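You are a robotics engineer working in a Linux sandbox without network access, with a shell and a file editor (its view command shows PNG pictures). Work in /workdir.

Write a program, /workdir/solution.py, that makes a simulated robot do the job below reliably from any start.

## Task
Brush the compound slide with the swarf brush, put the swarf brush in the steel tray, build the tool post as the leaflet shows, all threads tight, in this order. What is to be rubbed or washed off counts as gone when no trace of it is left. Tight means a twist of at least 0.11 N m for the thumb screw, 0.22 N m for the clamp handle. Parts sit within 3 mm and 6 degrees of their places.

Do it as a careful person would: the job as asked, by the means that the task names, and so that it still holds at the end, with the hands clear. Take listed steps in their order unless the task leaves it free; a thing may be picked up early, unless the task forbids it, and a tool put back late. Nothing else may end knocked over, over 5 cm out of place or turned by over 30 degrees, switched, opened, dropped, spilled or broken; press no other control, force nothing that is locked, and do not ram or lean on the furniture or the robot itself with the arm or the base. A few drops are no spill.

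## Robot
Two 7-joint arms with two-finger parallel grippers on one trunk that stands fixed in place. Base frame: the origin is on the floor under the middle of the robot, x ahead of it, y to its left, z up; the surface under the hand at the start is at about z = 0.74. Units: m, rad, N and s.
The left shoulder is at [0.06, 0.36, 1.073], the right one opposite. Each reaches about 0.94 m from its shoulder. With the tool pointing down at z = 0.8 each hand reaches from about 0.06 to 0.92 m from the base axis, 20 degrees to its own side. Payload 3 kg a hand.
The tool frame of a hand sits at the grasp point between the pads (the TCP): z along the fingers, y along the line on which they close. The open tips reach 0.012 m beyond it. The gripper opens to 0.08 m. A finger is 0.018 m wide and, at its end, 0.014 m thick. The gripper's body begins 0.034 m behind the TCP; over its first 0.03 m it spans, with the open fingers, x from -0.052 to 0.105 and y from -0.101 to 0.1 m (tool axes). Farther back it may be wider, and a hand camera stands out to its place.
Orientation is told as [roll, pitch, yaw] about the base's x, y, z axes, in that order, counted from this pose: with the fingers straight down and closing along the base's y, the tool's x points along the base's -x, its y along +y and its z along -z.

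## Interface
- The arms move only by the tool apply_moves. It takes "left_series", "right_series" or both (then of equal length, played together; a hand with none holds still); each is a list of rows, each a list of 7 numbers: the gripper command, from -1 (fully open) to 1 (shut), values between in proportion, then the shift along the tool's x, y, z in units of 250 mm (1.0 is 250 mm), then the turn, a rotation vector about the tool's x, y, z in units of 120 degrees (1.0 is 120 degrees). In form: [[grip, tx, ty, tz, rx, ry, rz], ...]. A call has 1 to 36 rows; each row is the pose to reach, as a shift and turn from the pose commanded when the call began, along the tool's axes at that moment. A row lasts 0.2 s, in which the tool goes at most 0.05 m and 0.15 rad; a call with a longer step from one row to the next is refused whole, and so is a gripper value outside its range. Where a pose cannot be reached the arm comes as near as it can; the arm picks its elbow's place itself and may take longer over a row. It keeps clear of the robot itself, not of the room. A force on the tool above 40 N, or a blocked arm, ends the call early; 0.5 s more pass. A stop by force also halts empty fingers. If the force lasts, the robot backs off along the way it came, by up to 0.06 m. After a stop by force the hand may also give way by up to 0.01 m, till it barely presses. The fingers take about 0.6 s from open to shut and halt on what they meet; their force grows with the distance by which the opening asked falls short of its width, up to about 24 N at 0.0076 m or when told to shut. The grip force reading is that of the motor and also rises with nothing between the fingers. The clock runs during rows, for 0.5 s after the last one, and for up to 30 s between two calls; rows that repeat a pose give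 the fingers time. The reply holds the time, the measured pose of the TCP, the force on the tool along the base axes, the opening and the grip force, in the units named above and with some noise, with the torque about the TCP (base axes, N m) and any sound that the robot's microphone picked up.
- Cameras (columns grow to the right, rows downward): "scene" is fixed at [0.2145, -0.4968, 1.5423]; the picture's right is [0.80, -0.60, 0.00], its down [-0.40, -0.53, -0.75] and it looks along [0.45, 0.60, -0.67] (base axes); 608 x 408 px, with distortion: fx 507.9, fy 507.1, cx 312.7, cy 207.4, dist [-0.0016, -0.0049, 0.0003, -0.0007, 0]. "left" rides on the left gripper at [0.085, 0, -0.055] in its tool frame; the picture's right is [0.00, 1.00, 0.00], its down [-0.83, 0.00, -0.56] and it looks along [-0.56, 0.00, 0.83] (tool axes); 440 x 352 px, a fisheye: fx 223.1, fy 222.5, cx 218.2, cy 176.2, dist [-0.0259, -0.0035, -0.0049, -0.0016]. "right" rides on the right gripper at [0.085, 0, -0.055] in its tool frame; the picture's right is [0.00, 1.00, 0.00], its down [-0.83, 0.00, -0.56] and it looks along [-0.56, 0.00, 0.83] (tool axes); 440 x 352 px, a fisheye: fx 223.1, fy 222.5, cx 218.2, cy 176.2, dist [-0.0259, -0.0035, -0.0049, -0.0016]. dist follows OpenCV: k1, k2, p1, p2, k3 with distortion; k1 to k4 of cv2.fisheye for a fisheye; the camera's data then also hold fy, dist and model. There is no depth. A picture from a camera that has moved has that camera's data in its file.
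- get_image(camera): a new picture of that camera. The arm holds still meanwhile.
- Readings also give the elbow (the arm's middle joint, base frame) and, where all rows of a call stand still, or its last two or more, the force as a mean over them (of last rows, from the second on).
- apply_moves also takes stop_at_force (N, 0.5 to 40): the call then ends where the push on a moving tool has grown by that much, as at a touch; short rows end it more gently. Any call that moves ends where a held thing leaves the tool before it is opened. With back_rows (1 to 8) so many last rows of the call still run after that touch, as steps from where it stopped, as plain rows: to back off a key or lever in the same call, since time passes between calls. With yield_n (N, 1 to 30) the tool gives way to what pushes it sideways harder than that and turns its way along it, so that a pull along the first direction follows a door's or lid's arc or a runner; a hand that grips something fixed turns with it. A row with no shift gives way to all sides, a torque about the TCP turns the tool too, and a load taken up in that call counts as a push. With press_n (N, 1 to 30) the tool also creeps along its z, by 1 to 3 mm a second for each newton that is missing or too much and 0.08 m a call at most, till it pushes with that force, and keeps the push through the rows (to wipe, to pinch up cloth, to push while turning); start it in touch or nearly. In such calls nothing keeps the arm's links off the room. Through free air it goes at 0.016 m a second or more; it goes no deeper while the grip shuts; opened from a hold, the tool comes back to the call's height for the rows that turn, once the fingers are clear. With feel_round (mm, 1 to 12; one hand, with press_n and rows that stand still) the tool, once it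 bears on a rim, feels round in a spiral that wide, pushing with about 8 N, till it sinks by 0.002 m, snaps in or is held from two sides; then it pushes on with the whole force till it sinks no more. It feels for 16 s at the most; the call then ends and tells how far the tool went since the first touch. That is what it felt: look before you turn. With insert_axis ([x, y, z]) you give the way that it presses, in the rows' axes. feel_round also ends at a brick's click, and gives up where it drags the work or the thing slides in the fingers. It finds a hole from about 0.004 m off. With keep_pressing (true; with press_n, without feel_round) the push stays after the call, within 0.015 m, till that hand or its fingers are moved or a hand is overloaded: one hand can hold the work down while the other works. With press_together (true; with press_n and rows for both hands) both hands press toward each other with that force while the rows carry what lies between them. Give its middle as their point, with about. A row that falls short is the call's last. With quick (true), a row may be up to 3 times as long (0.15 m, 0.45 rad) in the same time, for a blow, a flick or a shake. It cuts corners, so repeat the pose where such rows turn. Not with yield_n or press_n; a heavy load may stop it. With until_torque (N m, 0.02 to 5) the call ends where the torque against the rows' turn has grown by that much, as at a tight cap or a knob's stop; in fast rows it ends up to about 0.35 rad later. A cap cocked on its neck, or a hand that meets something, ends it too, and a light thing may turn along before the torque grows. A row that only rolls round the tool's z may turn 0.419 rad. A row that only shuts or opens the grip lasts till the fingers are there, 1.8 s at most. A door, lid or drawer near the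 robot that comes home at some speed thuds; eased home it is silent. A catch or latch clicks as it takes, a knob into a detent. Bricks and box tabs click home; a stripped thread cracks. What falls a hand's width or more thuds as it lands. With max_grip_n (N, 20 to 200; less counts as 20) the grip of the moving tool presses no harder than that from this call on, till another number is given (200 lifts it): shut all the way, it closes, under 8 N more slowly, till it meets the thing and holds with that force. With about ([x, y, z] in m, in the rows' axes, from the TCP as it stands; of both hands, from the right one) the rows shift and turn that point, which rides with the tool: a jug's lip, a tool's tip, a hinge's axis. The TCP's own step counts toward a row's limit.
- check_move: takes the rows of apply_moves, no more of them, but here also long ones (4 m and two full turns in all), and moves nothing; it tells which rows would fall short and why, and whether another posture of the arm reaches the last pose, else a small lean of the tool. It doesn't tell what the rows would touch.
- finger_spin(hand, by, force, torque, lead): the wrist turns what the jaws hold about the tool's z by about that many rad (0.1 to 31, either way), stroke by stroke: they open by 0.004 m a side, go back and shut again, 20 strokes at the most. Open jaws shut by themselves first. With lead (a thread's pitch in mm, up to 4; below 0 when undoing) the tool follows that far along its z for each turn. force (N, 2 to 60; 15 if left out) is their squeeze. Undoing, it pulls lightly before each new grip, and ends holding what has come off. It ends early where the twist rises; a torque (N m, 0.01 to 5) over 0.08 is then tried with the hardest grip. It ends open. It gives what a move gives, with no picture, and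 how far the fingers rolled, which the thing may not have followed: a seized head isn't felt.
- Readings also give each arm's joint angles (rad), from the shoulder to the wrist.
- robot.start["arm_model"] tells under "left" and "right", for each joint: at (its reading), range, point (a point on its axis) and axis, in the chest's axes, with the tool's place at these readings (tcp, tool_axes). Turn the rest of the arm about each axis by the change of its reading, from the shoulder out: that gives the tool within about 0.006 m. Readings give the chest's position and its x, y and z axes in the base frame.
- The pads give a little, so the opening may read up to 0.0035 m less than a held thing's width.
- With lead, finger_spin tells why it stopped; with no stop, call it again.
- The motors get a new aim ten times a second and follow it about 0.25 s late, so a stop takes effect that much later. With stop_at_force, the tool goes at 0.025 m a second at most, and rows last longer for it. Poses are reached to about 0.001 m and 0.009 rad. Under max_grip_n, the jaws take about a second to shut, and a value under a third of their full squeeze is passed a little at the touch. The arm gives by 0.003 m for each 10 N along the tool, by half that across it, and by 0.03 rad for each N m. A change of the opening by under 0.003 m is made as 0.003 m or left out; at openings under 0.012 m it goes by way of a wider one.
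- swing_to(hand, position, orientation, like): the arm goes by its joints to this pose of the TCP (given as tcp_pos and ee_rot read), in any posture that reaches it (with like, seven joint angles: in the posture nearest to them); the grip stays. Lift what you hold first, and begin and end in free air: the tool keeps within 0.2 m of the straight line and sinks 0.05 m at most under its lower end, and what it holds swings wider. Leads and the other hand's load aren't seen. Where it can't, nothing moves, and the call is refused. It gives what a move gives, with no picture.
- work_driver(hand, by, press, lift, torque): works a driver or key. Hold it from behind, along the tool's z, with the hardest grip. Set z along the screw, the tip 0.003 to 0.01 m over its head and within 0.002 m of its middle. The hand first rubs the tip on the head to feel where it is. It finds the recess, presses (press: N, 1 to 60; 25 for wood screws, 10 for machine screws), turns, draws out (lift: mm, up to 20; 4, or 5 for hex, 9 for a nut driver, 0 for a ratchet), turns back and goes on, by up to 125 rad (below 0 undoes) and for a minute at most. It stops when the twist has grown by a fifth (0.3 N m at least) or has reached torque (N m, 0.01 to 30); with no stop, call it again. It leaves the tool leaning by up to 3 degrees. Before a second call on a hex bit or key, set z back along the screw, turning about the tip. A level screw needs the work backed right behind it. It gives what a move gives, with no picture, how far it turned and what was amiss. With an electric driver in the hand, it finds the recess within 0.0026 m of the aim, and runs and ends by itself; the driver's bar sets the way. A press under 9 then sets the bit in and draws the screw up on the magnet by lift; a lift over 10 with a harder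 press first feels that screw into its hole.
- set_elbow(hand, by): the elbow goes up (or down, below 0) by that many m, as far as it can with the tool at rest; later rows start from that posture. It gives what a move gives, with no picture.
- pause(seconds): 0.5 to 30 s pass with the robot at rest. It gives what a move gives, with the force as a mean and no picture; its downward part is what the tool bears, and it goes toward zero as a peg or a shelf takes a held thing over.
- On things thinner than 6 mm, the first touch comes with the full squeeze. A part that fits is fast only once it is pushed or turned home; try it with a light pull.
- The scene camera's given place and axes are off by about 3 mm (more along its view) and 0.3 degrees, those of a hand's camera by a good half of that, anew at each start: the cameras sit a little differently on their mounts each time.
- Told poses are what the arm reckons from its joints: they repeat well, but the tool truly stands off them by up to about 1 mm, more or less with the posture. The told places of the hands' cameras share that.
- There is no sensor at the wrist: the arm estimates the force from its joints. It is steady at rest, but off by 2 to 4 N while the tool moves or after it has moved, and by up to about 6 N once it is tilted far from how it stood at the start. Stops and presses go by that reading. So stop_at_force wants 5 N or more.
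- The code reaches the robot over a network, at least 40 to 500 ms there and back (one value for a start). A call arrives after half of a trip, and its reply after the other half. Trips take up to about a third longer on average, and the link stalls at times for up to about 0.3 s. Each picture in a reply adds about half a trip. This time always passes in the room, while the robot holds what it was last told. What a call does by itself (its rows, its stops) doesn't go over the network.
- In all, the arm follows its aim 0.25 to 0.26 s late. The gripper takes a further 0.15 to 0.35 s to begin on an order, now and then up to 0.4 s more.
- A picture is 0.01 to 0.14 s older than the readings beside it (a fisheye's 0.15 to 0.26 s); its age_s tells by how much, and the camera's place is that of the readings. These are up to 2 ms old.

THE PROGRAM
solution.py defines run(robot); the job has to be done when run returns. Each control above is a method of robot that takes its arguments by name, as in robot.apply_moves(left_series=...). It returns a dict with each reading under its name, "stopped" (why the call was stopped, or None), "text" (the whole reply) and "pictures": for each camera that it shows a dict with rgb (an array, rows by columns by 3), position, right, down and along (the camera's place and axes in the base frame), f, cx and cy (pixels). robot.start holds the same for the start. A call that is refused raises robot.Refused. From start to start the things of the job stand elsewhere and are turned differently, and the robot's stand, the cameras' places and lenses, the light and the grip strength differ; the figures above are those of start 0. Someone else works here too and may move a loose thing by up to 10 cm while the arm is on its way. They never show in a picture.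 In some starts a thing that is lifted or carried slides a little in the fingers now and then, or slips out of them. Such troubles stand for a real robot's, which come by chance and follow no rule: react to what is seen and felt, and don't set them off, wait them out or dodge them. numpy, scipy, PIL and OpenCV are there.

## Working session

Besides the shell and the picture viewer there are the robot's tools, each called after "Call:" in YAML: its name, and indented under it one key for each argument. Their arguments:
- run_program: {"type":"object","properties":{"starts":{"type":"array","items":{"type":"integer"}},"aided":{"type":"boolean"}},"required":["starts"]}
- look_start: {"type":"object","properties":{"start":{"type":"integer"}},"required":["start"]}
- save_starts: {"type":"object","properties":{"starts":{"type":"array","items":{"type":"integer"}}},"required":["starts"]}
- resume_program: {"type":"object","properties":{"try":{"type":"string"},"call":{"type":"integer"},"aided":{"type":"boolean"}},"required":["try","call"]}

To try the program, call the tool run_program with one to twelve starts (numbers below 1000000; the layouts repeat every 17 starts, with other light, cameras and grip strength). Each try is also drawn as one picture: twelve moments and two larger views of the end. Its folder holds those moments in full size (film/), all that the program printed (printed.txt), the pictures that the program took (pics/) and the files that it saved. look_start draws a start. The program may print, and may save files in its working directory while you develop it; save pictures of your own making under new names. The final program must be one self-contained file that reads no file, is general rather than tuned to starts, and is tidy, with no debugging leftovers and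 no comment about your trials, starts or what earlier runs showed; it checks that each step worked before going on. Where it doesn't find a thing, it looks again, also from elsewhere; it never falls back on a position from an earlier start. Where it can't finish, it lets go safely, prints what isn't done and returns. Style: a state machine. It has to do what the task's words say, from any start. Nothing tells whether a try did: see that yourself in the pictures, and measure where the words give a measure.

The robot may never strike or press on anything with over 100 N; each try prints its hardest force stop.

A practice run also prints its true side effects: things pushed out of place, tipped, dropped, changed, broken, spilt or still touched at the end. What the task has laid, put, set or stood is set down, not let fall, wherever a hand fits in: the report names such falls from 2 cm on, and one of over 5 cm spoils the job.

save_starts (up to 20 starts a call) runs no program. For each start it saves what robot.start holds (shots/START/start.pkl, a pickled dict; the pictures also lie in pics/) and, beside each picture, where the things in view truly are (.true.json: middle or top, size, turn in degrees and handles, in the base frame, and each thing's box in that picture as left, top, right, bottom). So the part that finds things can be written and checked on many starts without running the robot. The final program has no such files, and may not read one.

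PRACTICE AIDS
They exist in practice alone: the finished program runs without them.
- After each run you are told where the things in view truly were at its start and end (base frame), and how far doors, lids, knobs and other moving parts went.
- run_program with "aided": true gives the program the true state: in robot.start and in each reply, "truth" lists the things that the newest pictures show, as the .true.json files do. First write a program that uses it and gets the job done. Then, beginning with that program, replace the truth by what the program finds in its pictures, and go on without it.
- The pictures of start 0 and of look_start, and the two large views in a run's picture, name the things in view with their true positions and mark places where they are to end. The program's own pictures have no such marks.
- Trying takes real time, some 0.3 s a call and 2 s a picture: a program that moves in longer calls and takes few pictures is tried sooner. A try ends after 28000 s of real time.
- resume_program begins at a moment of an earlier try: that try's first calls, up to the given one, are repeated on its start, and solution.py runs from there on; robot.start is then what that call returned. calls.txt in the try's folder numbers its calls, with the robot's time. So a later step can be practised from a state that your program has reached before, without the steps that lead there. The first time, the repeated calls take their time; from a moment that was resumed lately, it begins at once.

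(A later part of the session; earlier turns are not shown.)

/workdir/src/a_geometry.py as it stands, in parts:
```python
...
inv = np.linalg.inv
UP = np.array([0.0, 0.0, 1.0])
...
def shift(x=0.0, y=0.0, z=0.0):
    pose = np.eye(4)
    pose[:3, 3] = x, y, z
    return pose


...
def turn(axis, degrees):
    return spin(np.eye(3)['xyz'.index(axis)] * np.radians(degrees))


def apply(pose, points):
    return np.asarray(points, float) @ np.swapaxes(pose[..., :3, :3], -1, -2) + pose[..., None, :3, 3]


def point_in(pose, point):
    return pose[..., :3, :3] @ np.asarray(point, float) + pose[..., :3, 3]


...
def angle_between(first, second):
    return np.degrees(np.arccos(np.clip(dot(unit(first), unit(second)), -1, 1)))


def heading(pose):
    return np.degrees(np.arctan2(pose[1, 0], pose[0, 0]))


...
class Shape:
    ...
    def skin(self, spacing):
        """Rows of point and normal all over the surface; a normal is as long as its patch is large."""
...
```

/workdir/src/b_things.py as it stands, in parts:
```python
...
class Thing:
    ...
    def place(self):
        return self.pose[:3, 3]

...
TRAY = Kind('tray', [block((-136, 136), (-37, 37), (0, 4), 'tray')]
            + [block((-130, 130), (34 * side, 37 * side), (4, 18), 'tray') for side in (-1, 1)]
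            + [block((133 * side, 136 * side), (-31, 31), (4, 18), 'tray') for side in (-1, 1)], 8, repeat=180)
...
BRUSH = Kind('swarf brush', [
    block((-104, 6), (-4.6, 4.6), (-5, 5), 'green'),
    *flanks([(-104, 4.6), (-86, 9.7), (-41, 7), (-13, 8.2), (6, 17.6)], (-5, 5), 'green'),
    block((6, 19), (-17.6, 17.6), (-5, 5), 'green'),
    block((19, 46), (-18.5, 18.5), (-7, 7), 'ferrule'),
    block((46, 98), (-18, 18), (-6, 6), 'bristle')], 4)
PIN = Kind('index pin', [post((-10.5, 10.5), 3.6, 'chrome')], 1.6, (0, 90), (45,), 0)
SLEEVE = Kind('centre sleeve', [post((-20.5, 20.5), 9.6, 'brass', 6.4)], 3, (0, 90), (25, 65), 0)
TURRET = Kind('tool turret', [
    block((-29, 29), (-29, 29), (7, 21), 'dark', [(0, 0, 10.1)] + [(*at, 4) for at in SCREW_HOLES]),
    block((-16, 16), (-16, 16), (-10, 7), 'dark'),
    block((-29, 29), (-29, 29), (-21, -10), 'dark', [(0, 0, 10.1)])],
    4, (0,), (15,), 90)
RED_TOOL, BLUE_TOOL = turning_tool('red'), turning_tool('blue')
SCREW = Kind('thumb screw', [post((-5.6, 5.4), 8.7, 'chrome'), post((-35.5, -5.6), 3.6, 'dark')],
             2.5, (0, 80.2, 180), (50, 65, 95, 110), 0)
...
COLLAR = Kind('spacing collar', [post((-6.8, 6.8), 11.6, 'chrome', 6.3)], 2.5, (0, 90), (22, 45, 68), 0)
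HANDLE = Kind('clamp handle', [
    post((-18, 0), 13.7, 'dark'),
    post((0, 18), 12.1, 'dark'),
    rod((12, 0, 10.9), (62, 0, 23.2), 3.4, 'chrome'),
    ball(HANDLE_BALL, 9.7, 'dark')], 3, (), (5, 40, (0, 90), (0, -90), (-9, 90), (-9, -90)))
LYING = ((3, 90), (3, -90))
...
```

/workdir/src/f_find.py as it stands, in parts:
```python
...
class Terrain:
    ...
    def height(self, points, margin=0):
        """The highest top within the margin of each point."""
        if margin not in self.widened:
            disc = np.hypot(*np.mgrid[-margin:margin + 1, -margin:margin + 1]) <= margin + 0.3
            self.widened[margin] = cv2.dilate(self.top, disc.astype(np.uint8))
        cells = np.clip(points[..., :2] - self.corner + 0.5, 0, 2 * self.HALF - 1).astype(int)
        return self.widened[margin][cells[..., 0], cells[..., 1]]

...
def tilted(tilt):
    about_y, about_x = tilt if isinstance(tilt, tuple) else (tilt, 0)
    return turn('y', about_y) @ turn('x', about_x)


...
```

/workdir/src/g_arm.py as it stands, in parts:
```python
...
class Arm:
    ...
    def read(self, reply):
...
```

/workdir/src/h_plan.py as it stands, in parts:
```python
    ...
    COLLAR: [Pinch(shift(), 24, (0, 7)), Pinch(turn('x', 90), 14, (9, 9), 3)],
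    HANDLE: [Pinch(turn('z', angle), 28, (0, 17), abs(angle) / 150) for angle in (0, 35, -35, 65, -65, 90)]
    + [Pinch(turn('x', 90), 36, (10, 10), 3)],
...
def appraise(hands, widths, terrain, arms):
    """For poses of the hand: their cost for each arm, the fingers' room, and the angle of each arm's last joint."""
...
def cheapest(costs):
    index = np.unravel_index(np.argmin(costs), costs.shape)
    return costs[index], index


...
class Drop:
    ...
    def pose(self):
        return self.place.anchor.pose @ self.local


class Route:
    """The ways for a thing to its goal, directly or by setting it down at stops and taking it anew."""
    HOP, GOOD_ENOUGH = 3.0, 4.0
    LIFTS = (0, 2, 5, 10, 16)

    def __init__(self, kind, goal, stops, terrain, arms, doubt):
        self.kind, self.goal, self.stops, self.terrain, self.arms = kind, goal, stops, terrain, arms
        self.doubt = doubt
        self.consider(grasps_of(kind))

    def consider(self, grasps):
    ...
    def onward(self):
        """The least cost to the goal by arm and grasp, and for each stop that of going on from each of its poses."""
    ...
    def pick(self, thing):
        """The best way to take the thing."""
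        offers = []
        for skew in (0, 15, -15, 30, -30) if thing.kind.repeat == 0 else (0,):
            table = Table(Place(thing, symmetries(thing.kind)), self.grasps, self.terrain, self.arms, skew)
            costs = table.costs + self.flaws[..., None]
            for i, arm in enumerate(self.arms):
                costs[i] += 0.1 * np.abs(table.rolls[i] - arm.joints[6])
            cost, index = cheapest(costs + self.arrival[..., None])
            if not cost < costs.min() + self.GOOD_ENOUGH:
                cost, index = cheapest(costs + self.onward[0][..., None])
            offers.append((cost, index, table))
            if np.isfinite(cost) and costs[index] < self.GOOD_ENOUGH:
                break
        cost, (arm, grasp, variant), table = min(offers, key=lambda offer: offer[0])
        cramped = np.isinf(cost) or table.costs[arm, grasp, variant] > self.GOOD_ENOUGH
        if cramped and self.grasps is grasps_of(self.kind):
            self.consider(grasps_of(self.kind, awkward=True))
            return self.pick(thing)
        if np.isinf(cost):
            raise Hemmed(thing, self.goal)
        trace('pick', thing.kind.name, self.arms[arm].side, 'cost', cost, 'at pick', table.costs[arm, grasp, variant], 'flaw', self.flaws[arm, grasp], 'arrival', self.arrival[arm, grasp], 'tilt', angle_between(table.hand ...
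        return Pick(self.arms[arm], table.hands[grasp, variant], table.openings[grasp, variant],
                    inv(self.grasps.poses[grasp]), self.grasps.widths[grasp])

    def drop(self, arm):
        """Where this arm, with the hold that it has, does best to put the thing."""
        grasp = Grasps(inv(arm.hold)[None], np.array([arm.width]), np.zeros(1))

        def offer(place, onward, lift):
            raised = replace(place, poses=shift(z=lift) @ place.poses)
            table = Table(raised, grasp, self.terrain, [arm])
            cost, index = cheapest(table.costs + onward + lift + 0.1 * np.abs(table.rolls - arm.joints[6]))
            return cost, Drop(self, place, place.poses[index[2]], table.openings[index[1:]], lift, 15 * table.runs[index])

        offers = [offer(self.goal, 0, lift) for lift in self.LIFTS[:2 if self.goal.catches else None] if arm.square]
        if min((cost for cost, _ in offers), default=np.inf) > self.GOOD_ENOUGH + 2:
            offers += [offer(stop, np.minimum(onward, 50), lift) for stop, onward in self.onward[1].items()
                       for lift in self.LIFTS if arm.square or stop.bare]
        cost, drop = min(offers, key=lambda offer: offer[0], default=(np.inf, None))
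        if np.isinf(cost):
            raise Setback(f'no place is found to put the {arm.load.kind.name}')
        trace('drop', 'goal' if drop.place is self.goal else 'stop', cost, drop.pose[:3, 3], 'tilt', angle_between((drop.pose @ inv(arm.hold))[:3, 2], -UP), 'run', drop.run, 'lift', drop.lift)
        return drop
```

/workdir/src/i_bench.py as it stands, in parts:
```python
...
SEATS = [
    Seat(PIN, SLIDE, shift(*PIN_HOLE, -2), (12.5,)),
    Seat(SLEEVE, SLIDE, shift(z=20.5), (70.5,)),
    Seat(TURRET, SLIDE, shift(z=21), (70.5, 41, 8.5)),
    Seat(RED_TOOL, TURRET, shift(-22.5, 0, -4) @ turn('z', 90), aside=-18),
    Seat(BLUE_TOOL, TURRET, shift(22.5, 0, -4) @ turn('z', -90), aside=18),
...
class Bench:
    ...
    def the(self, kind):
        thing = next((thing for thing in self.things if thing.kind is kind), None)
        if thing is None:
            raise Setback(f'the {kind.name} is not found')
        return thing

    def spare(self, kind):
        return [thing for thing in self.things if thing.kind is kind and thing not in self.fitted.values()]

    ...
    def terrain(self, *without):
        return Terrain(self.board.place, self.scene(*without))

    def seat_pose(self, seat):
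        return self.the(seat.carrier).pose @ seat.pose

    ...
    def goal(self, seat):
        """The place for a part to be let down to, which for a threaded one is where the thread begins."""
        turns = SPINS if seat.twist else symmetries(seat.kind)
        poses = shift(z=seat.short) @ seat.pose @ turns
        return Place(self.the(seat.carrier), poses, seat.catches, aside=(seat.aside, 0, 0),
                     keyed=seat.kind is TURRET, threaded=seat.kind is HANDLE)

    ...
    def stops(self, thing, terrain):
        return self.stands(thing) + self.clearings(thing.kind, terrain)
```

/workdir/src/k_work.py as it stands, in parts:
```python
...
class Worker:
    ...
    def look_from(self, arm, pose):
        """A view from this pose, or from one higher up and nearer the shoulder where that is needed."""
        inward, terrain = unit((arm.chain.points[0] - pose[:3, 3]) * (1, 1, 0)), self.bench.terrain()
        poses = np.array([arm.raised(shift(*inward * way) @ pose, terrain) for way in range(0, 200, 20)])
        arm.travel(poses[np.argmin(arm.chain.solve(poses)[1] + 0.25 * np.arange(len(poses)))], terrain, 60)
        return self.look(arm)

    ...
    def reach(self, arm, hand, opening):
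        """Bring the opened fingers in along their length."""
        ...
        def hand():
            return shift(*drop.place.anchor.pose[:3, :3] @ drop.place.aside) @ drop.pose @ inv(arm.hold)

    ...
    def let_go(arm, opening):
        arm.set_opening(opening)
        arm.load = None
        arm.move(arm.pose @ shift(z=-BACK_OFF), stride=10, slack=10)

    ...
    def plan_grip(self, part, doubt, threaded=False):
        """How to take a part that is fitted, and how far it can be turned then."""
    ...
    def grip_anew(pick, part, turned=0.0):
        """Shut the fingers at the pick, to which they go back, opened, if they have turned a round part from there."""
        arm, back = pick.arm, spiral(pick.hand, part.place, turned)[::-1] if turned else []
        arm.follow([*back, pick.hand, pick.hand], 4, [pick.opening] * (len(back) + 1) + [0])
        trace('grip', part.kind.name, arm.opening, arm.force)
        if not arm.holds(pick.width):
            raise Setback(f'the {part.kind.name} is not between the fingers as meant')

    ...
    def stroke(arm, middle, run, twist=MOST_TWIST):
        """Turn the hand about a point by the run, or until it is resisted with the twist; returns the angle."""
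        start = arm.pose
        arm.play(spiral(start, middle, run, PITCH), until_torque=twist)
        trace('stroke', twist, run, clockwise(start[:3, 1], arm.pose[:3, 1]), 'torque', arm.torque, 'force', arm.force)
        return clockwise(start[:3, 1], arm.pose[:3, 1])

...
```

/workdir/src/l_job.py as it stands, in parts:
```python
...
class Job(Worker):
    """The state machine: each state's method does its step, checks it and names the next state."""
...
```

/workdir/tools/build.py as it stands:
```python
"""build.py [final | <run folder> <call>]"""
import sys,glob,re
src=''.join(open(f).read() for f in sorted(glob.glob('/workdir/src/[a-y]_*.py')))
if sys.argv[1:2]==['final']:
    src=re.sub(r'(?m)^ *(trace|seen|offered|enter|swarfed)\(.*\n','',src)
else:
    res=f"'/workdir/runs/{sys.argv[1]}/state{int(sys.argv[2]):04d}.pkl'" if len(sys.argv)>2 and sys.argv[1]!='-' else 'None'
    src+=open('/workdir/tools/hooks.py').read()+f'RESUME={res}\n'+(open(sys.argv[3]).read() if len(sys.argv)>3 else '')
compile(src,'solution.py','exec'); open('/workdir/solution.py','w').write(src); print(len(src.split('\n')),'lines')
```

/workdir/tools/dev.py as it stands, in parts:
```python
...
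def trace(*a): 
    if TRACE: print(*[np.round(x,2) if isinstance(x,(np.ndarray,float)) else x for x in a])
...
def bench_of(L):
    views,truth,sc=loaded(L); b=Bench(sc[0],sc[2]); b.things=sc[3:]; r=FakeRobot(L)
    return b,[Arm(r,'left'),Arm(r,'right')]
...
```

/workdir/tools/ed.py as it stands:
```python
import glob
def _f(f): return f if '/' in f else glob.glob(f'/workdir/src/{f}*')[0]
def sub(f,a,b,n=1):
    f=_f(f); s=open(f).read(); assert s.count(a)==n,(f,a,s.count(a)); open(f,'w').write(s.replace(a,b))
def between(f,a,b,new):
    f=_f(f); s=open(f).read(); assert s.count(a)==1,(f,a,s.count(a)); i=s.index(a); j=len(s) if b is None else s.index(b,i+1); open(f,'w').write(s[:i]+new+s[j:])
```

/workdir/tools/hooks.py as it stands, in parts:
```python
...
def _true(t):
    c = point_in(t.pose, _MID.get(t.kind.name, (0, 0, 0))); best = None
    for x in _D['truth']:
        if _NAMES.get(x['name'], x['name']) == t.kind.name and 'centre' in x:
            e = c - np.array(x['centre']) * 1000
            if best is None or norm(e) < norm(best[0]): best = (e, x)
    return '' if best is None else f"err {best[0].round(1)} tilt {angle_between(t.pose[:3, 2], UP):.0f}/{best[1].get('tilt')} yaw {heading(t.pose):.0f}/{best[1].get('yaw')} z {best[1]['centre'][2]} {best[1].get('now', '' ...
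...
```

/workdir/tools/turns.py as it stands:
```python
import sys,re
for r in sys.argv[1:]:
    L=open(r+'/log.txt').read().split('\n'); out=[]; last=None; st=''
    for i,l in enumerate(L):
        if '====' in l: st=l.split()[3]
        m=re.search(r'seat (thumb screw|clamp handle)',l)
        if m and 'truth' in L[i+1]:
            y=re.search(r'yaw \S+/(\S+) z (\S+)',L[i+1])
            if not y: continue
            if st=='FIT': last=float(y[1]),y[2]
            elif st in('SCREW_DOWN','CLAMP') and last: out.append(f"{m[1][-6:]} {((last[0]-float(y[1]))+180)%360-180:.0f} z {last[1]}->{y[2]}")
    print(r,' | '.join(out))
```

```bash
cd /workdir; export OMP_NUM_THREADS=1 OPENBLAS_NUM_THREADS=1; cat > /tmp/e1.py <<'E'
exec(open('tools/ed.py').read())
sub('h',"for angle in (0, 35, -35, 65, -65, 90)]","for angle in (0, 35, -35, 65, -65, 78, -78, 90)]")
sub('h',"""                cost, index = cheapest(costs + self.onward[0][..., None])
""","""                cost, index = cheapest(costs + np.minimum(self.onward[0], self.DEAD_END)[..., None])
""")
sub('h',"cramped = np.isinf(cost) or","cramped = cost > self.DEAD_END or")
sub('h',"HOP, GOOD_ENOUGH = 3.0, 4.0","HOP, GOOD_ENOUGH, DEAD_END = 3.0, 4.0, 50.0")
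sub('h',"np.minimum(onward, 50)","np.minimum(onward, self.DEAD_END)")
sub('h',"[:4500]","[:5000]")
E
python3 /tmp/e1.py; timeout 500 python3 tools/plan.py 11,7
cat > /tmp/x_tight.py <<'E'
_sd = Job.screw_down
def _yaw(self, arm, screw):
    self.look_from(arm, arm.pose); return _true(screw)
def _screw_down(self):
    seat, screw = self.unproven
    nxt = _sd(self)
    if len(self.tight) in (1, 4):
        pick, run = self.plan_grip(screw, lambda *s: np.zeros(s), threaded=True)
        a = _yaw(self, pick.arm, screw)
        self.reach(pick.arm, pick.hand, pick.opening); self.grip_anew(pick, screw); self.stroke(pick.arm, screw.place, run); self.let_go(pick.arm, pick.opening)
        trace('TIGHTCHECK', a, '->', _yaw(self, pick.arm, screw))
    return nxt
Job.screw_down = _screw_down
E
cat > tools/mc.py <<'E'
"""Monte Carlo of dropped parts: can they be picked?"""
exec(open('/workdir/tools/dev.py').read())
TRACE=False
nod=lambda *s: np.zeros(s)
rng=np.random.default_rng(int(sys.argv[1])); t0=time.time()
while time.time()-t0<float(sys.argv[2]):
    L=int(rng.integers(17)); b,arms=bench_of(L); k=int(rng.integers(len(SEATS)))
    b.the(BRUSH).pose=b.the(TRAY).pose@shift(z=11)
    for seat in SEATS[:k]:
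        th=b.spare(seat.kind)[0]; b.fitted[seat]=th; th.pose=b.seat_pose(seat)
    seat=SEATS[k]; th=b.spare(seat.kind)[0]; T=b.terrain(th); a,z=th.place.copy(),b.seat_pose(seat)[:3,3]
    rests={PIN:(90,),SLEEVE:(90,),SCREW:(80.2,),HANDLE:LYING,COLLAR:(0,0,90),RED_TOOL:(0,(0,90),(0,180),(0,-90)),BLUE_TOOL:(0,(0,90),(0,180),(0,-90)),TURRET:(0,0,90,180)}.get(th.kind,(0,))
    for _ in range(200):
        rest=rests[rng.integers(len(rests))]
        p=a+(z-a)*rng.uniform()+rng.normal(0,25,3); P=shift(p[0],p[1],0)@turn('z',rng.uniform(0,360))@tilted(rest)
        pts=apply(P,th.kind.skin[0]); h=T.height(pts)
        if np.ptp(h)<0.5: break
    else: continue
    th.pose=shift(z=h.max()-pts[:,2].min())@P; s=''; p0=point_in(inv(b.board.pose),th.place).round().astype(int).tolist(); hd=heading(P); goal=b.goal(seat); t1=time.time()
    try:
        for hop in range(4):
            T=b.terrain(th); R=Route(th.kind,goal,b.stops(th,T),T,arms,nod)
            p=R.pick(th); arm,G,hand,w=p.arm,inv(p.hold),p.hand,p.width; arm.load=th; arm.hold=inv(G); arm.width=w; arm.square=True
            c=appraise(hand[None],np.array([w]),T,[arm])[0][0,0]; s+=f"{arm.side[0]}{angle_between(hand[:3,2],-UP):.0f}w{w:.0f}({c:.0f})"
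            d=R.drop(arm); th.pose=d.pose; arm.load=None
            s+=(f'^{d.lift}' if d.lift else '')+(' OK' if d.place is goal else '>S>' if d.place.catches else '>F>')
            if d.place is goal: break
    except Setback as e: s+=' FAIL '+str(e)[:8]
    print(f'L{L}',th.kind.name,rest,p0,f'{hd:.0f}',s,f'{time.time()-t1:.0f}s',flush=True)
E
python3 tools/build.py - 0 /tmp/x_tight.py; (nice -n 19 python3 tools/mc.py 1 7000 > /tmp/mc1.txt 2>&1 &); sleep 45; cat /tmp/mc1.txt
```

```text
{'swarf brush': 803, 'index pin': 576, 'centre sleeve': 1139, 'tool turret': 294, 'red tool': 672, 'blue tool': 672, 'thumb screw': 719, 'thrust washer': 126, 'spacing collar': 857, 'clamp handle': 4050} 5.020946502685547
L11 58s bru:l31/0 bru:l1/0 pin:r12/12 sle:r12/12 tur:l20/20 red:r12/12 blu:l13/12 scr:r20/60[90@0,2] scr:r25/25AWK0.4>F>r28/52[75@20,2] scr:r21/60[75@20,2] scr:r20/60[90@0,2] was:r3/0 col:r0/0 han:r32/60[r27]
L7 60s bru:l12/18 bru:l1/0 pin:l12/12 sle:r30/30 tur:l0/0 red:r12/12 blu:l1/0 scr:l28/52[90@0,2] scr:l28/52[90@0,2] scr:l21/12w44>F>l28/52[90@0,2] scr:l22/10w8>F>r20/60[90@0,2] was:l3/0 col:l12/12 han:r12/3>F>l30/60[l9]
2474 lines
L8 thumb screw 80.2 [107, -64, 9] -99 l20w44(2)>F>l28w18(1) OK 5s
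L4 thumb screw 80.2 [-62, -2, 9] -147 r20w18(1) OK 23s
L13 red tool 0 [47, -223, 6] 101 r20w12(3) OK 0s
L7 tool turret 0 [59, 139, 21] 135 l0w58(0) OK 0s
L1 index pin 90 [34, -29, 29] -98 r38w8(4)>F>l12w8(0) OK 13s
```

Call:
run_program:
  starts: [40,41,45,47,42,46,48,49]
  aided: true

```text
start 40: the program ran to its end; ended at 3012 s after 1178 calls; force stops 0; side effects: none; picture: runs/032_start40/film.png
truly, at the start (base frame, m): swarf brush middle [0.66, 0.3, 0.768], turned -90.0 degrees; compound slide middle [0.785, 0.097, 0.803], turned -145.0 degrees; post tray top [0.745, 0.437, 0.759], turned -90.0 degrees; index pin middle [0.881, -0.05, 0.765], turned -95.0 degrees; centre sleeve middle [0.634, -0.258, 0.761], turned 60.0 degrees; tool turret middle [0.849, 0.268, 0.776], turned 169.0 degrees; blue turning tool middle [0.783, 0.347, 0.768], turned -90.0 degrees; red turning tool middle [0.782, -0.085, 0.768], turned 90.0 degrees; thrust washer middle [0.66, -0.143, 0.764], turned -90.0 degrees; spacing collar middle [0.587, 0.054, 0.752], turned 90.0 degrees; thumb screw middle [0.558, 0.098, 0.747], turned 10.0 degrees; thumb screw middle [0.699, -0.075, 0.762], turned 40.0 degrees; thumb screw middle [0.694, -0.191, 0.762], turned -157.0 degrees; thumb screw middle [0.594, 0.272, 0.755], turned 179.0 degrees; clamp handle middle [0.8, -0.16, 0.781], turned 0.0 degrees; green brush bristles middle [0.66, 0.199, 0.769], turned to 0.6 degrees (shut 0.0, open 50.0)
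truly, at the end (base frame, m): swarf brush middle [0.718, 0.437, 0.766], turned 0.0 degrees; compound slide middle [0.787, 0.084, 0.803], turned -179.0 degrees; post tray top [0.745, 0.437, 0.759], turned -90.0 degrees; tool turret middle [0.848, 0.086, 0.802], turned 90.0 degrees; blue turning tool middle [0.871, 0.083, 0.798], turned 180.0 degrees; red turning tool middle [0.824, 0.089, 0.798], turned -3.0 degrees; thumb screw middle [0.825, 0.063, 0.825], turned 53.0 degrees; thumb screw middle [0.825, 0.108, 0.825], turned -31.0 degrees; thumb screw middle [0.87, 0.108, 0.825], turned -62.0 degrees; thumb screw middle [0.87, 0.063, 0.825], turned 56.0 degrees; clamp handle middle [0.879, 0.076, 0.868], turned -16.0 degrees; steel tray middle [0.745, 0.437, 0.764], turned -90.0 degrees
truly, parts that move: green brush bristles turns from 0 (shut) to 50 (open) degrees: 0.6 at the start, -17.4 to 0.6 on the way, 0.5 at the end
fit: the blue tool does not go into its slot
fit: the left arm was held up: stopped in row 4 (left hand): the held thing left the tool; the commanded pose is now the measured one
fit: the left arm was held up: stopped in row 6 (left hand): the held thing left the tool; the commanded pose is now the measured one
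clamp: the tool turret is no longer where it was
fit: no clamp handle is found
fit: the left arm was held up: stopped in row 7 (left hand): the held thing left the tool; the commanded pose is now the measured one
fit: no clamp handle is found
fit: no clamp handle is found
Not done: fit the clamp handle; tighten the clamp handle

start 41: the program ran to its end; ended at 2331 s after 1003 calls; force stops 0; side effects: none; picture: runs/032_start41/film.png
truly, at the start (base frame, m): swarf brush middle [0.66, 0.3, 0.768], turned -90.0 degrees; compound slide middle [0.77, 0.074, 0.803], turned -90.0 degrees; post tray top [0.745, 0.437, 0.759], turned -90.0 degrees; index pin middle [0.849, 0.16, 0.765], turned 104.0 degrees; centre sleeve middle [0.757, -0.262, 0.761], turned 4.0 degrees; tool turret middle [0.822, 0.267, 0.776], turned 87.0 degrees; blue turning tool middle [0.783, 0.347, 0.768], turned -90.0 degrees; red turning tool middle [0.782, -0.085, 0.768], turned 90.0 degrees; thrust washer middle [0.66, -0.143, 0.764], turned -90.0 degrees; spacing collar middle [0.621, -0.228, 0.762], turned 20.0 degrees; thumb screw middle [0.843, 0.029, 0.762], turned -50.0 degrees; thumb screw middle [0.597, 0.314, 0.755], turned 164.0 degrees; thumb screw middle [0.576, 0.09, 0.747], turned 152.0 degrees; thumb screw middle [0.617, 0.006, 0.762], turned 104.0 degrees; clamp handle middle [0.815, -0.246, 0.761], turned 122.0 degrees; green brush bristles middle [0.66, 0.199, 0.769], turned to 0.6 degrees (shut 0.0, open 50.0)
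truly, at the end (base frame, m): swarf brush middle [0.72, 0.434, 0.766], turned 0.0 degrees; compound slide middle [0.77, 0.074, 0.803], turned -90.0 degrees; post tray top [0.745, 0.437, 0.759], turned -90.0 degrees; tool turret middle [0.77, 0.135, 0.802], turned 89.0 degrees; blue turning tool middle [0.774, 0.157, 0.798], turned -92.0 degrees; red turning tool middle [0.754, 0.112, 0.798], turned 89.0 degrees; spacing collar middle [0.77, 0.135, 0.834], turned 55.0 degrees; thumb screw middle [0.747, 0.113, 0.825], turned 160.0 degrees; thumb screw middle [0.792, 0.112, 0.825], turned -21.0 degrees; thumb screw middle [0.748, 0.158, 0.825], turned 85.0 degrees; clamp handle middle [0.8, 0.148, 0.868], turned 24.0 degrees; steel tray middle [0.745, 0.437, 0.764], turned -90.0 degrees
truly, parts that move: green brush bristles turns from 0 (shut) to 50 (open) degrees: 0.6 at the start, -24.8 to 0.6 on the way, 0.5 at the end
fit: the blue tool does not go into its slot
fit: the thumb screw is not between the fingers as meant
fit: the thumb screw is not between the fingers as meant
The job is done.

start 45: the program ran to its end; ended at 1872 s after 792 calls; force stops 0; side effects: none; picture: runs/032_start45/film.png
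truly, at the start (base frame, m): swarf brush middle [0.66, 0.15, 0.768], turned -90.0 degrees; compound slide middle [0.77, -0.076, 0.803], turned -90.0 degrees; post tray top [0.745, 0.287, 0.759], turned -90.0 degrees; index pin middle [0.607, 0.037, 0.765], turned 22.0 degrees; centre sleeve middle [0.606, -0.378, 0.776], turned 134.0 degrees; tool turret middle [0.849, 0.101, 0.776], turned -142.0 degrees; blue turning tool middle [0.783, 0.197, 0.768], turned -90.0 degrees; red turning tool middle [0.782, -0.235, 0.768], turned 90.0 degrees; thrust washer middle [0.66, -0.293, 0.764], turned -90.0 degrees; spacing collar middle [0.573, -0.147, 0.747], turned -24.0 degrees; thumb screw middle [0.85, -0.111, 0.762], turned -25.0 degrees; thumb screw middle [0.609, -0.288, 0.761], turned -166.0 degrees; thumb screw middle [0.799, -0.291, 0.762], turned 153.0 degrees; thumb screw middle [0.686, -0.196, 0.762], turned 19.0 degrees; clamp handle middle [0.796, -0.404, 0.76], turned 165.0 degrees; steel tray middle [0.745, 0.287, 0.764], turned -90.0 degrees
truly, at the end (base frame, m): swarf brush middle [0.717, 0.287, 0.766], turned -1.0 degrees; compound slide middle [0.77, -0.076, 0.803], turned -90.0 degrees; post tray top [0.745, 0.287, 0.759], turned -90.0 degrees; tool turret middle [0.771, -0.016, 0.802], turned 180.0 degrees; blue turning tool middle [0.774, 0.007, 0.798], turned -89.0 degrees; red turning tool middle [0.768, -0.038, 0.798], turned 88.0 degrees; thrust washer middle [0.771, -0.015, 0.825], turned 44.0 degrees; spacing collar middle [0.771, -0.015, 0.834], turned -102.0 degrees; thumb screw middle [0.794, 0.007, 0.825], turned 180.0 degrees; thumb screw middle [0.748, -0.038, 0.825], turned -148.0 degrees; thumb screw middle [0.749, 0.007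, 0.825], turned 117.0 degrees; thumb screw middle [0.793, -0.038, 0.825], turned -171.0 degrees; clamp handle middle [0.739, -0.004, 0.868], turned 160.0 degrees
truly, parts that move: green brush bristles turns from 0 (shut) to 50 (open) degrees: 0.6 at the start, -16.5 to 0.6 on the way, 0.5 at the end
fit: the clamp handle is no longer where it was
The job is done.

start 47: the program ran to its end; ended at 1975 s after 863 calls; force stops 0; side effects: none; picture: runs/032_start47/film.png
truly, at the start (base frame, m): swarf brush middle [0.66, 0.25, 0.768], turned -90.0 degrees; compound slide middle [0.77, 0.024, 0.803], turned -90.0 degrees; post tray top [0.745, 0.387, 0.759], turned -90.0 degrees; index pin middle [0.629, 0.124, 0.765], turned -40.0 degrees; centre sleeve middle [0.688, -0.293, 0.776], turned -72.0 degrees; tool turret middle [0.58, 0.014, 0.77], turned -111.0 degrees; blue turning tool middle [0.783, 0.297, 0.768], turned -90.0 degrees; red turning tool middle [0.782, -0.135, 0.768], turned 90.0 degrees; thrust washer middle [0.66, -0.193, 0.764], turned -90.0 degrees; spacing collar middle [0.879, -0.225, 0.762], turned 154.0 degrees; thumb screw middle [0.669, -0.125, 0.762], turned -147.0 degrees; thumb screw middle [0.871, -0.077, 0.762], turned -85.0 degrees; thumb screw middle [0.735, 0.23, 0.762], turned -158.0 degrees; thumb screw middle [0.589, 0.239, 0.747], turned -170.0 degrees; clamp handle middle [0.594, -0.164, 0.759], turned 79.0 degrees
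truly, at the end (base frame, m): swarf brush middle [0.717, 0.387, 0.766], turned 0.0 degrees; compound slide middle [0.77, 0.025, 0.803], turned -90.0 degrees; post tray top [0.745, 0.387, 0.759], turned -90.0 degrees; tool turret middle [0.77, 0.086, 0.802], turned -92.0 degrees; blue turning tool middle [0.773, 0.108, 0.798], turned -92.0 degrees; red turning tool middle [0.767, 0.062, 0.798], turned 89.0 degrees; spacing collar middle [0.77, 0.085, 0.834], turned 120.0 degrees; thumb screw middle [0.748, 0.109, 0.825], turned 152.0 degrees; thumb screw middle [0.792, 0.062, 0.825], turned 103.0 degrees; thumb screw middle [0.747, 0.064, 0.825], turned 91.0 degrees; clamp handle middle [0.742, 0.103, 0.868], turned 148.0 degrees; steel tray middle [0.745, 0.387, 0.764], turned -90.0 degrees
truly, parts that move: green brush bristles turns from 0 (shut) to 50 (open) degrees: 0.6 at the start, -24.8 to 0.6 on the way, 0.5 at the end
fit: the left arm was held up: stopped in row 6 (left hand): the held thing left the tool; the commanded pose is now the measured one
fit: the left arm was held up: stopped in row 3 (left hand): the held thing left the tool; the commanded pose is now the measured one
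The job is done.

start 42: the program ran to its end; ended at 1560 s after 728 calls; force stops 0; side effects: none; picture: runs/032_start42/film.png
truly, at the start (base frame, m): swarf brush middle [0.66, 0.3, 0.768], turned -90.0 degrees; compound slide middle [0.77, 0.074, 0.803], turned -90.0 degrees; post tray top [0.745, 0.437, 0.759], turned -90.0 degrees; index pin middle [0.748, -0.122, 0.765], turned -149.0 degrees; centre sleeve middle [0.58, -0.197, 0.75], turned -90.0 degrees; tool turret middle [0.813, 0.269, 0.776], turned 171.0 degrees; blue turning tool middle [0.783, 0.347, 0.768], turned -90.0 degrees; red turning tool middle [0.782, -0.085, 0.768], turned 90.0 degrees; thrust washer middle [0.66, -0.143, 0.764], turned -90.0 degrees; spacing collar middle [0.624, 0.025, 0.762], turned -83.0 degrees; thumb screw middle [0.868, -0.081, 0.762], turned 24.0 degrees; thumb screw middle [0.597, 0.363, 0.756], turned 163.0 degrees; thumb screw middle [0.577, 0.253, 0.747], turned 57.0 degrees; thumb screw middle [0.829, 0.007, 0.762], turned 42.0 degrees; clamp handle middle [0.8, -0.16, 0.781], turned 0.0 degrees; steel tray middle [0.745, 0.437, 0.764], turned -90.0 degrees
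truly, at the end (base frame, m): swarf brush middle [0.717, 0.437, 0.766], turned 0.0 degrees; compound slide middle [0.77, 0.074, 0.803], turned -90.0 degrees; post tray top [0.745, 0.437, 0.759], turned -90.0 degrees; tool turret middle [0.77, 0.135, 0.802], turned -180.0 degrees; blue turning tool middle [0.773, 0.157, 0.798], turned -91.0 degrees; red turning tool middle [0.768, 0.111, 0.798], turned 89.0 degrees; spacing collar middle [0.77, 0.134, 0.834], turned -168.0 degrees; thumb screw middle [0.793, 0.112, 0.825], turned -145.0 degrees; thumb screw middle [0.748, 0.112, 0.825], turned 87.0 degrees; thumb screw middle [0.793, 0.157, 0.825], turned -152.0 degrees; thumb screw middle [0.748, 0.157, 0.825], turned 149.0 degrees; clamp handle middle [0.803, 0.142, 0.868], turned 13.0 degrees; steel tray middle [0.745, 0.437, 0.764], turned -90.0 degrees
truly, parts that move: green brush bristles turns from 0 (shut) to 50 (open) degrees: 0.6 at the start, -17.9 to 0.6 on the way, 0.5 at the end
The job is done.

start 46: the program ran to its end; ended at 1820 s after 725 calls; force stops 0; side effects: none; picture: runs/032_start46/film.png
truly, at the start (base frame, m): swarf brush middle [0.66, 0.201, 0.768], turned -90.0 degrees; compound slide middle [0.77, -0.026, 0.803], turned -90.0 degrees; post tray top [0.745, 0.337, 0.759], turned -90.0 degrees; index pin middle [0.684, -0.193, 0.765], turned 108.0 degrees; centre sleeve middle [0.622, 0.07, 0.776], turned 160.0 degrees; tool turret middle [0.84, 0.181, 0.776], turned -54.0 degrees; blue turning tool middle [0.783, 0.247, 0.768], turned -90.0 degrees; red turning tool middle [0.782, -0.185, 0.768], turned 90.0 degrees; thrust washer middle [0.66, -0.243, 0.764], turned -90.0 degrees; spacing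 collar middle [0.592, -0.168, 0.747], turned 166.0 degrees; thumb screw middle [0.615, 0.031, 0.762], turned -139.0 degrees; thumb screw middle [0.596, 0.179, 0.756], turned 159.0 degrees; thumb screw middle [0.614, -0.132, 0.761], turned -166.0 degrees; thumb screw middle [0.708, -0.24, 0.762], turned 27.0 degrees; clamp handle middle [0.8, -0.26, 0.781], turned 0.0 degrees; green brush bristles middle [0.66, 0.099, 0.769], turned to 0.6 degrees (shut 0.0, open 50.0)
truly, at the end (base frame, m): swarf brush middle [0.717, 0.338, 0.766], turned 0.0 degrees; compound slide middle [0.77, -0.025, 0.803], turned -90.0 degrees; post tray top [0.745, 0.337, 0.759], turned -90.0 degrees; tool turret middle [0.77, 0.035, 0.802], turned -90.0 degrees; blue turning tool middle [0.773, 0.057, 0.798], turned -90.0 degrees; red turning tool middle [0.766, 0.013, 0.798], turned 90.0 degrees; spacing collar middle [0.77, 0.035, 0.834], turned 162.0 degrees; thumb screw middle [0.747, 0.058, 0.825], turned 61.0 degrees; thumb screw middle [0.792, 0.058, 0.825], turned -135.0 degrees; thumb screw middle [0.747, 0.013, 0.825], turned -118.0 degrees; thumb screw middle [0.792, 0.013, 0.825], turned -99.0 degrees; clamp handle middle [0.802, 0.044, 0.868], turned 15.0 degrees; steel tray middle [0.745, 0.337, 0.764], turned -90.0 degrees
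truly, parts that move: green brush bristles turns from 0 (shut) to 50 (open) degrees: 0.6 at the start, -16.9 to 0.6 on the way, 0.5 at the end
The job is done.

start 48: the program ran to its end; ended at 2409 s after 1042 calls; force stops 0; side effects: none; picture: runs/032_start48/film.png
truly, at the start (base frame, m): swarf brush middle [0.66, 0.3, 0.768], turned -90.0 degrees; compound slide middle [0.77, 0.074, 0.803], turned -90.0 degrees; post tray top [0.745, 0.437, 0.759], turned -90.0 degrees; index pin middle [0.607, 0.148, 0.765], turned -80.0 degrees; centre sleeve middle [0.783, -0.242, 0.776], turned -121.0 degrees; tool turret middle [0.764, 0.255, 0.776], turned -60.0 degrees; blue turning tool middle [0.783, 0.347, 0.768], turned -90.0 degrees; red turning tool middle [0.782, -0.085, 0.768], turned 90.0 degrees; thrust washer middle [0.66, -0.143, 0.764], turned -90.0 degrees; spacing collar middle [0.672, -0.263, 0.752], turned -1.0 degrees; thumb screw middle [0.868, 0.364, 0.762], turned -123.0 degrees; thumb screw middle [0.603, 0.074, 0.758], turned 147.0 degrees; thumb screw middle [0.855, 0.198, 0.762], turned 12.0 degrees; thumb screw middle [0.681, -0.006, 0.762], turned -105.0 degrees; clamp handle middle [0.8, -0.16, 0.781], turned 0.0 degrees
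truly, at the end (base frame, m): swarf brush middle [0.718, 0.437, 0.766], turned 0.0 degrees; compound slide middle [0.77, 0.074, 0.803], turned -90.0 degrees; post tray top [0.745, 0.437, 0.759], turned -90.0 degrees; tool turret middle [0.77, 0.136, 0.802], turned -90.0 degrees; blue turning tool middle [0.773, 0.159, 0.798], turned -90.0 degrees; red turning tool middle [0.767, 0.114, 0.798], turned 90.0 degrees; spacing collar middle [0.77, 0.135, 0.834], turned -69.0 degrees; thumb screw middle [0.792, 0.113, 0.825], turned 121.0 degrees; thumb screw middle [0.747, 0.158, 0.825], turned 119.0 degrees; thumb screw middle [0.747, 0.113, 0.825], turned -128.0 degrees; clamp handle middle [0.802, 0.143, 0.868], turned 14.0 degrees; steel tray middle [0.745, 0.437, 0.764], turned -90.0 degrees
truly, parts that move: green brush bristles turns from 0 (shut) to 50 (open) degrees: 0.6 at the start, -18.4 to 0.6 on the way, 0.5 at the end
fit: the thumb screw is not between the fingers as meant
fit: the thumb screw is not between the fingers as meant
fit: the thumb screw is not between the fingers as meant
fit: the spacing collar does not go down to its place
fit: the spacing collar does not go down to its place
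The job is done.

start 49: the program ran to its end; ended at 2787 s after 1112 calls; force stops 0; side effects: none; picture: runs/032_start49/film.png
truly, at the start (base frame, m): swarf brush middle [0.66, 0.25, 0.768], turned -90.0 degrees; compound slide middle [0.77, 0.024, 0.803], turned -90.0 degrees; post tray top [0.745, 0.387, 0.759], turned -90.0 degrees; index pin middle [0.615, -0.263, 0.765], turned 137.0 degrees; centre sleeve middle [0.816, -0.288, 0.776], turned 109.0 degrees; tool turret middle [0.736, 0.205, 0.776], turned 10.0 degrees; blue turning tool middle [0.783, 0.297, 0.768], turned -90.0 degrees; red turning tool middle [0.782, -0.135, 0.768], turned 90.0 degrees; thrust washer middle [0.66, -0.193, 0.764], turned -90.0 degrees; spacing collar middle [0.711, -0.331, 0.747], turned 110.0 degrees; thumb screw middle [0.824, -0.2, 0.762], turned -163.0 degrees; thumb screw middle [0.843, 0.195, 0.762], turned -31.0 degrees; thumb screw middle [0.599, 0.106, 0.756], turned 154.0 degrees; thumb screw middle [0.715, -0.23, 0.762], turned -27.0 degrees; clamp handle middle [0.595, -0.046, 0.759], turned 78.0 degrees; green brush bristles middle [0.66, 0.149, 0.769], turned to 0.6 degrees (shut 0.0, open 50.0)
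truly, at the end (base frame, m): swarf brush middle [0.719, 0.386, 0.766], turned 0.0 degrees; compound slide middle [0.77, 0.025, 0.803], turned -90.0 degrees; post tray top [0.745, 0.387, 0.759], turned -90.0 degrees; tool turret middle [0.769, 0.085, 0.802], turned 0.0 degrees; blue turning tool middle [0.772, 0.107, 0.798], turned -90.0 degrees; red turning tool middle [0.765, 0.063, 0.798], turned 89.0 degrees; thrust washer middle [0.769, 0.085, 0.825], turned -159.0 degrees; spacing collar middle [0.769, 0.085, 0.834], turned 110.0 degrees; thumb screw middle [0.746, 0.108, 0.825], turned 144.0 degrees; thumb screw middle [0.791, 0.062, 0.825], turned 91.0 degrees; thumb screw middle [0.746, 0.063, 0.825], turned 148.0 degrees; thumb screw middle [0.791, 0.107, 0.825], turned -119.0 degrees; clamp handle middle [0.75, 0.112, 0.868], turned 125.0 degrees; steel tray middle [0.745, 0.387, 0.764], turned -90.0 degrees
truly, parts that move: green brush bristles turns from 0 (shut) to 50 (open) degrees: 0.6 at the start, -19.6 to 0.6 on the way, 0.5 at the end
screw_down: the left arm was held up: stopped in row 3 (left hand): the held thing left the tool; the commanded pose is now the measured one
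fit: the thumb screw has given way in the fingers
fit: the thumb screw does not go down to its place
fit: the right arm was held up: stopped in row 11 (right hand): the held thing left the tool; the commanded pose is now the measured one
The job is done.
```

```bash
cd /workdir; grep -n -E "red tool" runs/032_start41/log.txt | cut -c1-170 | tail -32; ls runs/032_start41 | grep -E "tool" | tr '\n' ' '
```

```text
140:[205 498s] ==== FIT red tool real 725s
141:[205 498s] pick red tool right cost 0.68 at pick 0.07 flaw 0.08 arrival 0.47 tilt 11.98 grasp [44.56  0.    7.34] [-0.21  0.   -0.98] 12.0 25.1
144:[215 518s] confirm red tool 0.79 0.68 [-0.7   0.03  0.34  0.    0.04 -0.01]
145:[215 518s]      truth red tool err [-0.4 -0.9  0.5] tilt 0/0 yaw 180/90.0 z 0.768 
146:[215 518s] pick red tool right cost 0.63 at pick 0.07 flaw 0.08 arrival 0.47 tilt 11.94 grasp [44.56  0.    7.34] [-0.21  0.   -0.98] 12.0 25.1
148:[220 528s] grip red tool 11.9 for 12.0 [-1.1 -0.4 -1. ]
150:[223 533s] hold red tool kept 0.27 slid 0.33 [ 0.49  0.15 -0.67]  opening 11.9
151:[223 533s]      truth red tool err [-0.2 -0.3  0.1] tilt 0/0 yaw 179/89.0 z 0.843 
156:[231 548s] seat red tool 0.67 0.5 [ 0.34  0.33  0.12  0.    0.13 -0.3 ]
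157:[231 548s]      truth red tool err [-1.  -0.8  0.1] tilt 0/0 yaw 180/90.0 z 0.798 
311:[423 975s] seat red tool 0.68 -0.01 [-3.49 -1.57 -0.73 -0.05 -0.05 -2.24]
312:[423 975s]      truth red tool err [12.1 -0.9 -0.9] tilt 0/0 yaw 173/83.0 z 0.798 
315:[429 992s] grip red tool 11.6 [0.1 0.1 0.6]
318:[439 1010s] seat red tool 0.64 0.0 [-0.2  -0.82 -0.08 -0.05 -0.4  -0.43]
319:[439 1010s]      truth red tool err [11.9 -0.7 -0.2] tilt 0/0 yaw 174/85.0 z 0.798 
773:[1002 2323s] seat red tool 0.66 0.06 [-1.03 -0.77 -0.58 -0.09 -0.41 -0.26]
774:[1002 2323s]      truth red tool err [12.4  0.4 -0.7] tilt 0/0 yaw 178/89.0 z 0.798 
v0215_confirm_tool_34.png v0223_hold_tool_35.png v0231_seat_tool_37.png v0239_confirm_tool_38.png v0247_hold_tool_39.png v0254_hold_tool_41.png v0256_hold_tool_42.png v0290_confirm_tool_46.png v0299_confirm_tool_54.png v0307_hold_tool_55.png v0315_seat_tool_57.png v0322_seat_tool_59.png v0423_seat_tool_68.png v0439_seat_tool_70.png v1002_seat_tool_137.png v1002_seat_tool_138.png 
```

```bash
cd /workdir; grep -h TIGHTCHECK runs/032_*/log.txt | sed -E 's/.*TIGHTCHECK.*yaw [^/]*\/(\S+) z.*->.*yaw [^/]*\/(\S+) z.*/\1 \2/' | awk '{printf "%s ", $1-$2}'; echo; python3 tools/turns.py runs/032*; grep -E "crank" runs/032_start40/log.txt | tail -32 | cut -c1-80; wc -l /tmp/mc1.txt; grep -c FAIL /tmp/mc1.txt
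```

```text
7 12 5 4 9 16 9 12 18 9 9 9 9 8 10 14 
runs/032_start40  screw 15 z 0.83->0.825 |  screw 29 z 0.83->0.825 |  screw 24 z 0.83->0.825 |  screw 10 z 0.83->0.825
runs/032_start41  screw 28 z 0.83->0.825 |  screw 11 z 0.83->0.825 |  screw 23 z 0.83->0.825 |  screw 34 z 0.83->0.825 | handle -40 z 0.875->0.868
runs/032_start42  screw 23 z 0.83->0.825 |  screw 17 z 0.83->0.825 |  screw 17 z 0.83->0.825 |  screw 18 z 0.83->0.825 | handle -13 z 0.875->0.868
runs/032_start45  screw 29 z 0.83->0.825 |  screw 20 z 0.83->0.825 |  screw 34 z 0.83->0.825 |  screw 35 z 0.83->0.825 | handle -26 z 0.875->0.868
runs/032_start46  screw 13 z 0.83->0.825 |  screw 26 z 0.83->0.825 |  screw 15 z 0.83->0.825 |  screw 19 z 0.83->0.825 | handle -90 z 0.874->0.868
runs/032_start47  screw 19 z 0.83->0.825 |  screw 22 z 0.83->0.825 |  screw 28 z 0.83->0.825 |  screw 19 z 0.83->0.825 | handle 1 z 0.875->0.868
runs/032_start48  screw 26 z 0.83->0.825 |  screw 25 z 0.83->0.825 |  screw 16 z 0.83->0.825 |  screw 26 z 0.83->0.825 | handle -14 z 0.875->0.868
runs/032_start49  screw 30 z 0.83->0.825 |  screw 28 z 0.83->0.825 |  screw 34 z 0.83->0.825 |  screw 31 z 0.83->0.825 | handle 10 z 0.875->0.868
[986 2535s] crank 4.05 48.16 0.96 [-2.9 -1.8  1.5] True
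[987 2536s] crank 4.06 44.66 -0.38 [-2.4 -2.9  0.5] True
[988 2538s] crank 4.07 41.16 1.41 [-5.8 -3.2  0.4] True
[989 2539s] crank 4.08 37.65 2.22 [-7.  -2.6 -0.3] True
[990 2540s] crank 4.09 34.15 2.18 [-8.9 -3.4  0.9] True
[991 2542s] crank 4.1 30.65 3.25 [-10.6  -2.5  -0.4] True
[992 2543s] crank 4.11 27.15 3.09 [-9.7 -1.5  0. ] True
[993 2544s] crank 4.12 23.65 3.16 [-8.8 -0.4  0.5] True
[994 2545s] crank 4.13 20.15 3.11 [-7.4  0.6  0.5] True
[995 2547s] crank 4.14 16.65 4.18 [-8.9  1.7  1. ] True
[996 2548s] crank 4.15 13.15 4.31 [-7.4  2.7  1.2] True
[997 2549s] crank 4.16 9.65 3.47 [-7.2  2.3  1.4] True
[998 2551s] crank 4.17 6.14 2.59 [-5.6  2.  -0.2] True
[999 2552s] crank 4.18 2.64 1.39 [-6.3  1.1  0.9] True
[1000 2553s] crank 4.19 -0.86 1.38 [-1.4  1.4 -2. ] True
[1001 2554s] crank 4.19 -4.36 3.71 [-3.6  4.   0. ] True
[1002 2556s] crank 4.2 -7.86 2.74 [ 1.2  2.6 -2.2] True
[1003 2557s] crank 4.21 -11.36 4.53 [-1.9  5.   1.1] True
[1004 2558s] crank 4.22 -14.86 4.02 [-1.3  4.5 -0.5] True
[1005 2560s] crank 4.23 -18.36 3.99 [-0.6  4.4 -0.2] True
[1006 2561s] crank 4.24 -21.86 3.64 [ 3.3  2.6 -1.2] True
[1007 2562s] crank 4.25 -25.36 3.43 [ 3.8  2.  -0.6] True
[1008 2564s] crank 4.26 -28.86 3.78 [ 5.3  1.4 -0.7] True
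[1009 2565s] crank 4.27 -32.37 5.13 [ 5.8  2.4 -0.2] True
[1010 2566s] crank 4.28 -35.87 2.9 [4.4 0.4 0.1] True
[1011 2567s] crank 4.29 -39.37 7.04 [ 6.1  4.1 -0.4] True
[1012 2569s] crank 4.3 -42.87 2.39 [ 3.4  0.1 -0.5] True
[1013 2570s] crank 4.31 -46.37 4.82 [ 5.9  0.8 -0.4] True
[1014 2571s] crank 4.32 -49.87 10.26 [ 9.8  4.3 -0.9] True
[1015 2572s] crank 4.33 -53.37 6.72 [6.  3.2 0.1] True
[1016 2574s] crank 4.34 -56.87 12.8 [11.3  6.1  0.2] True
[1017 2575s] crank 4.35 -60.37 9.68 [8.4 4.8 0.4] True
664 /tmp/mc1.txt
104
```

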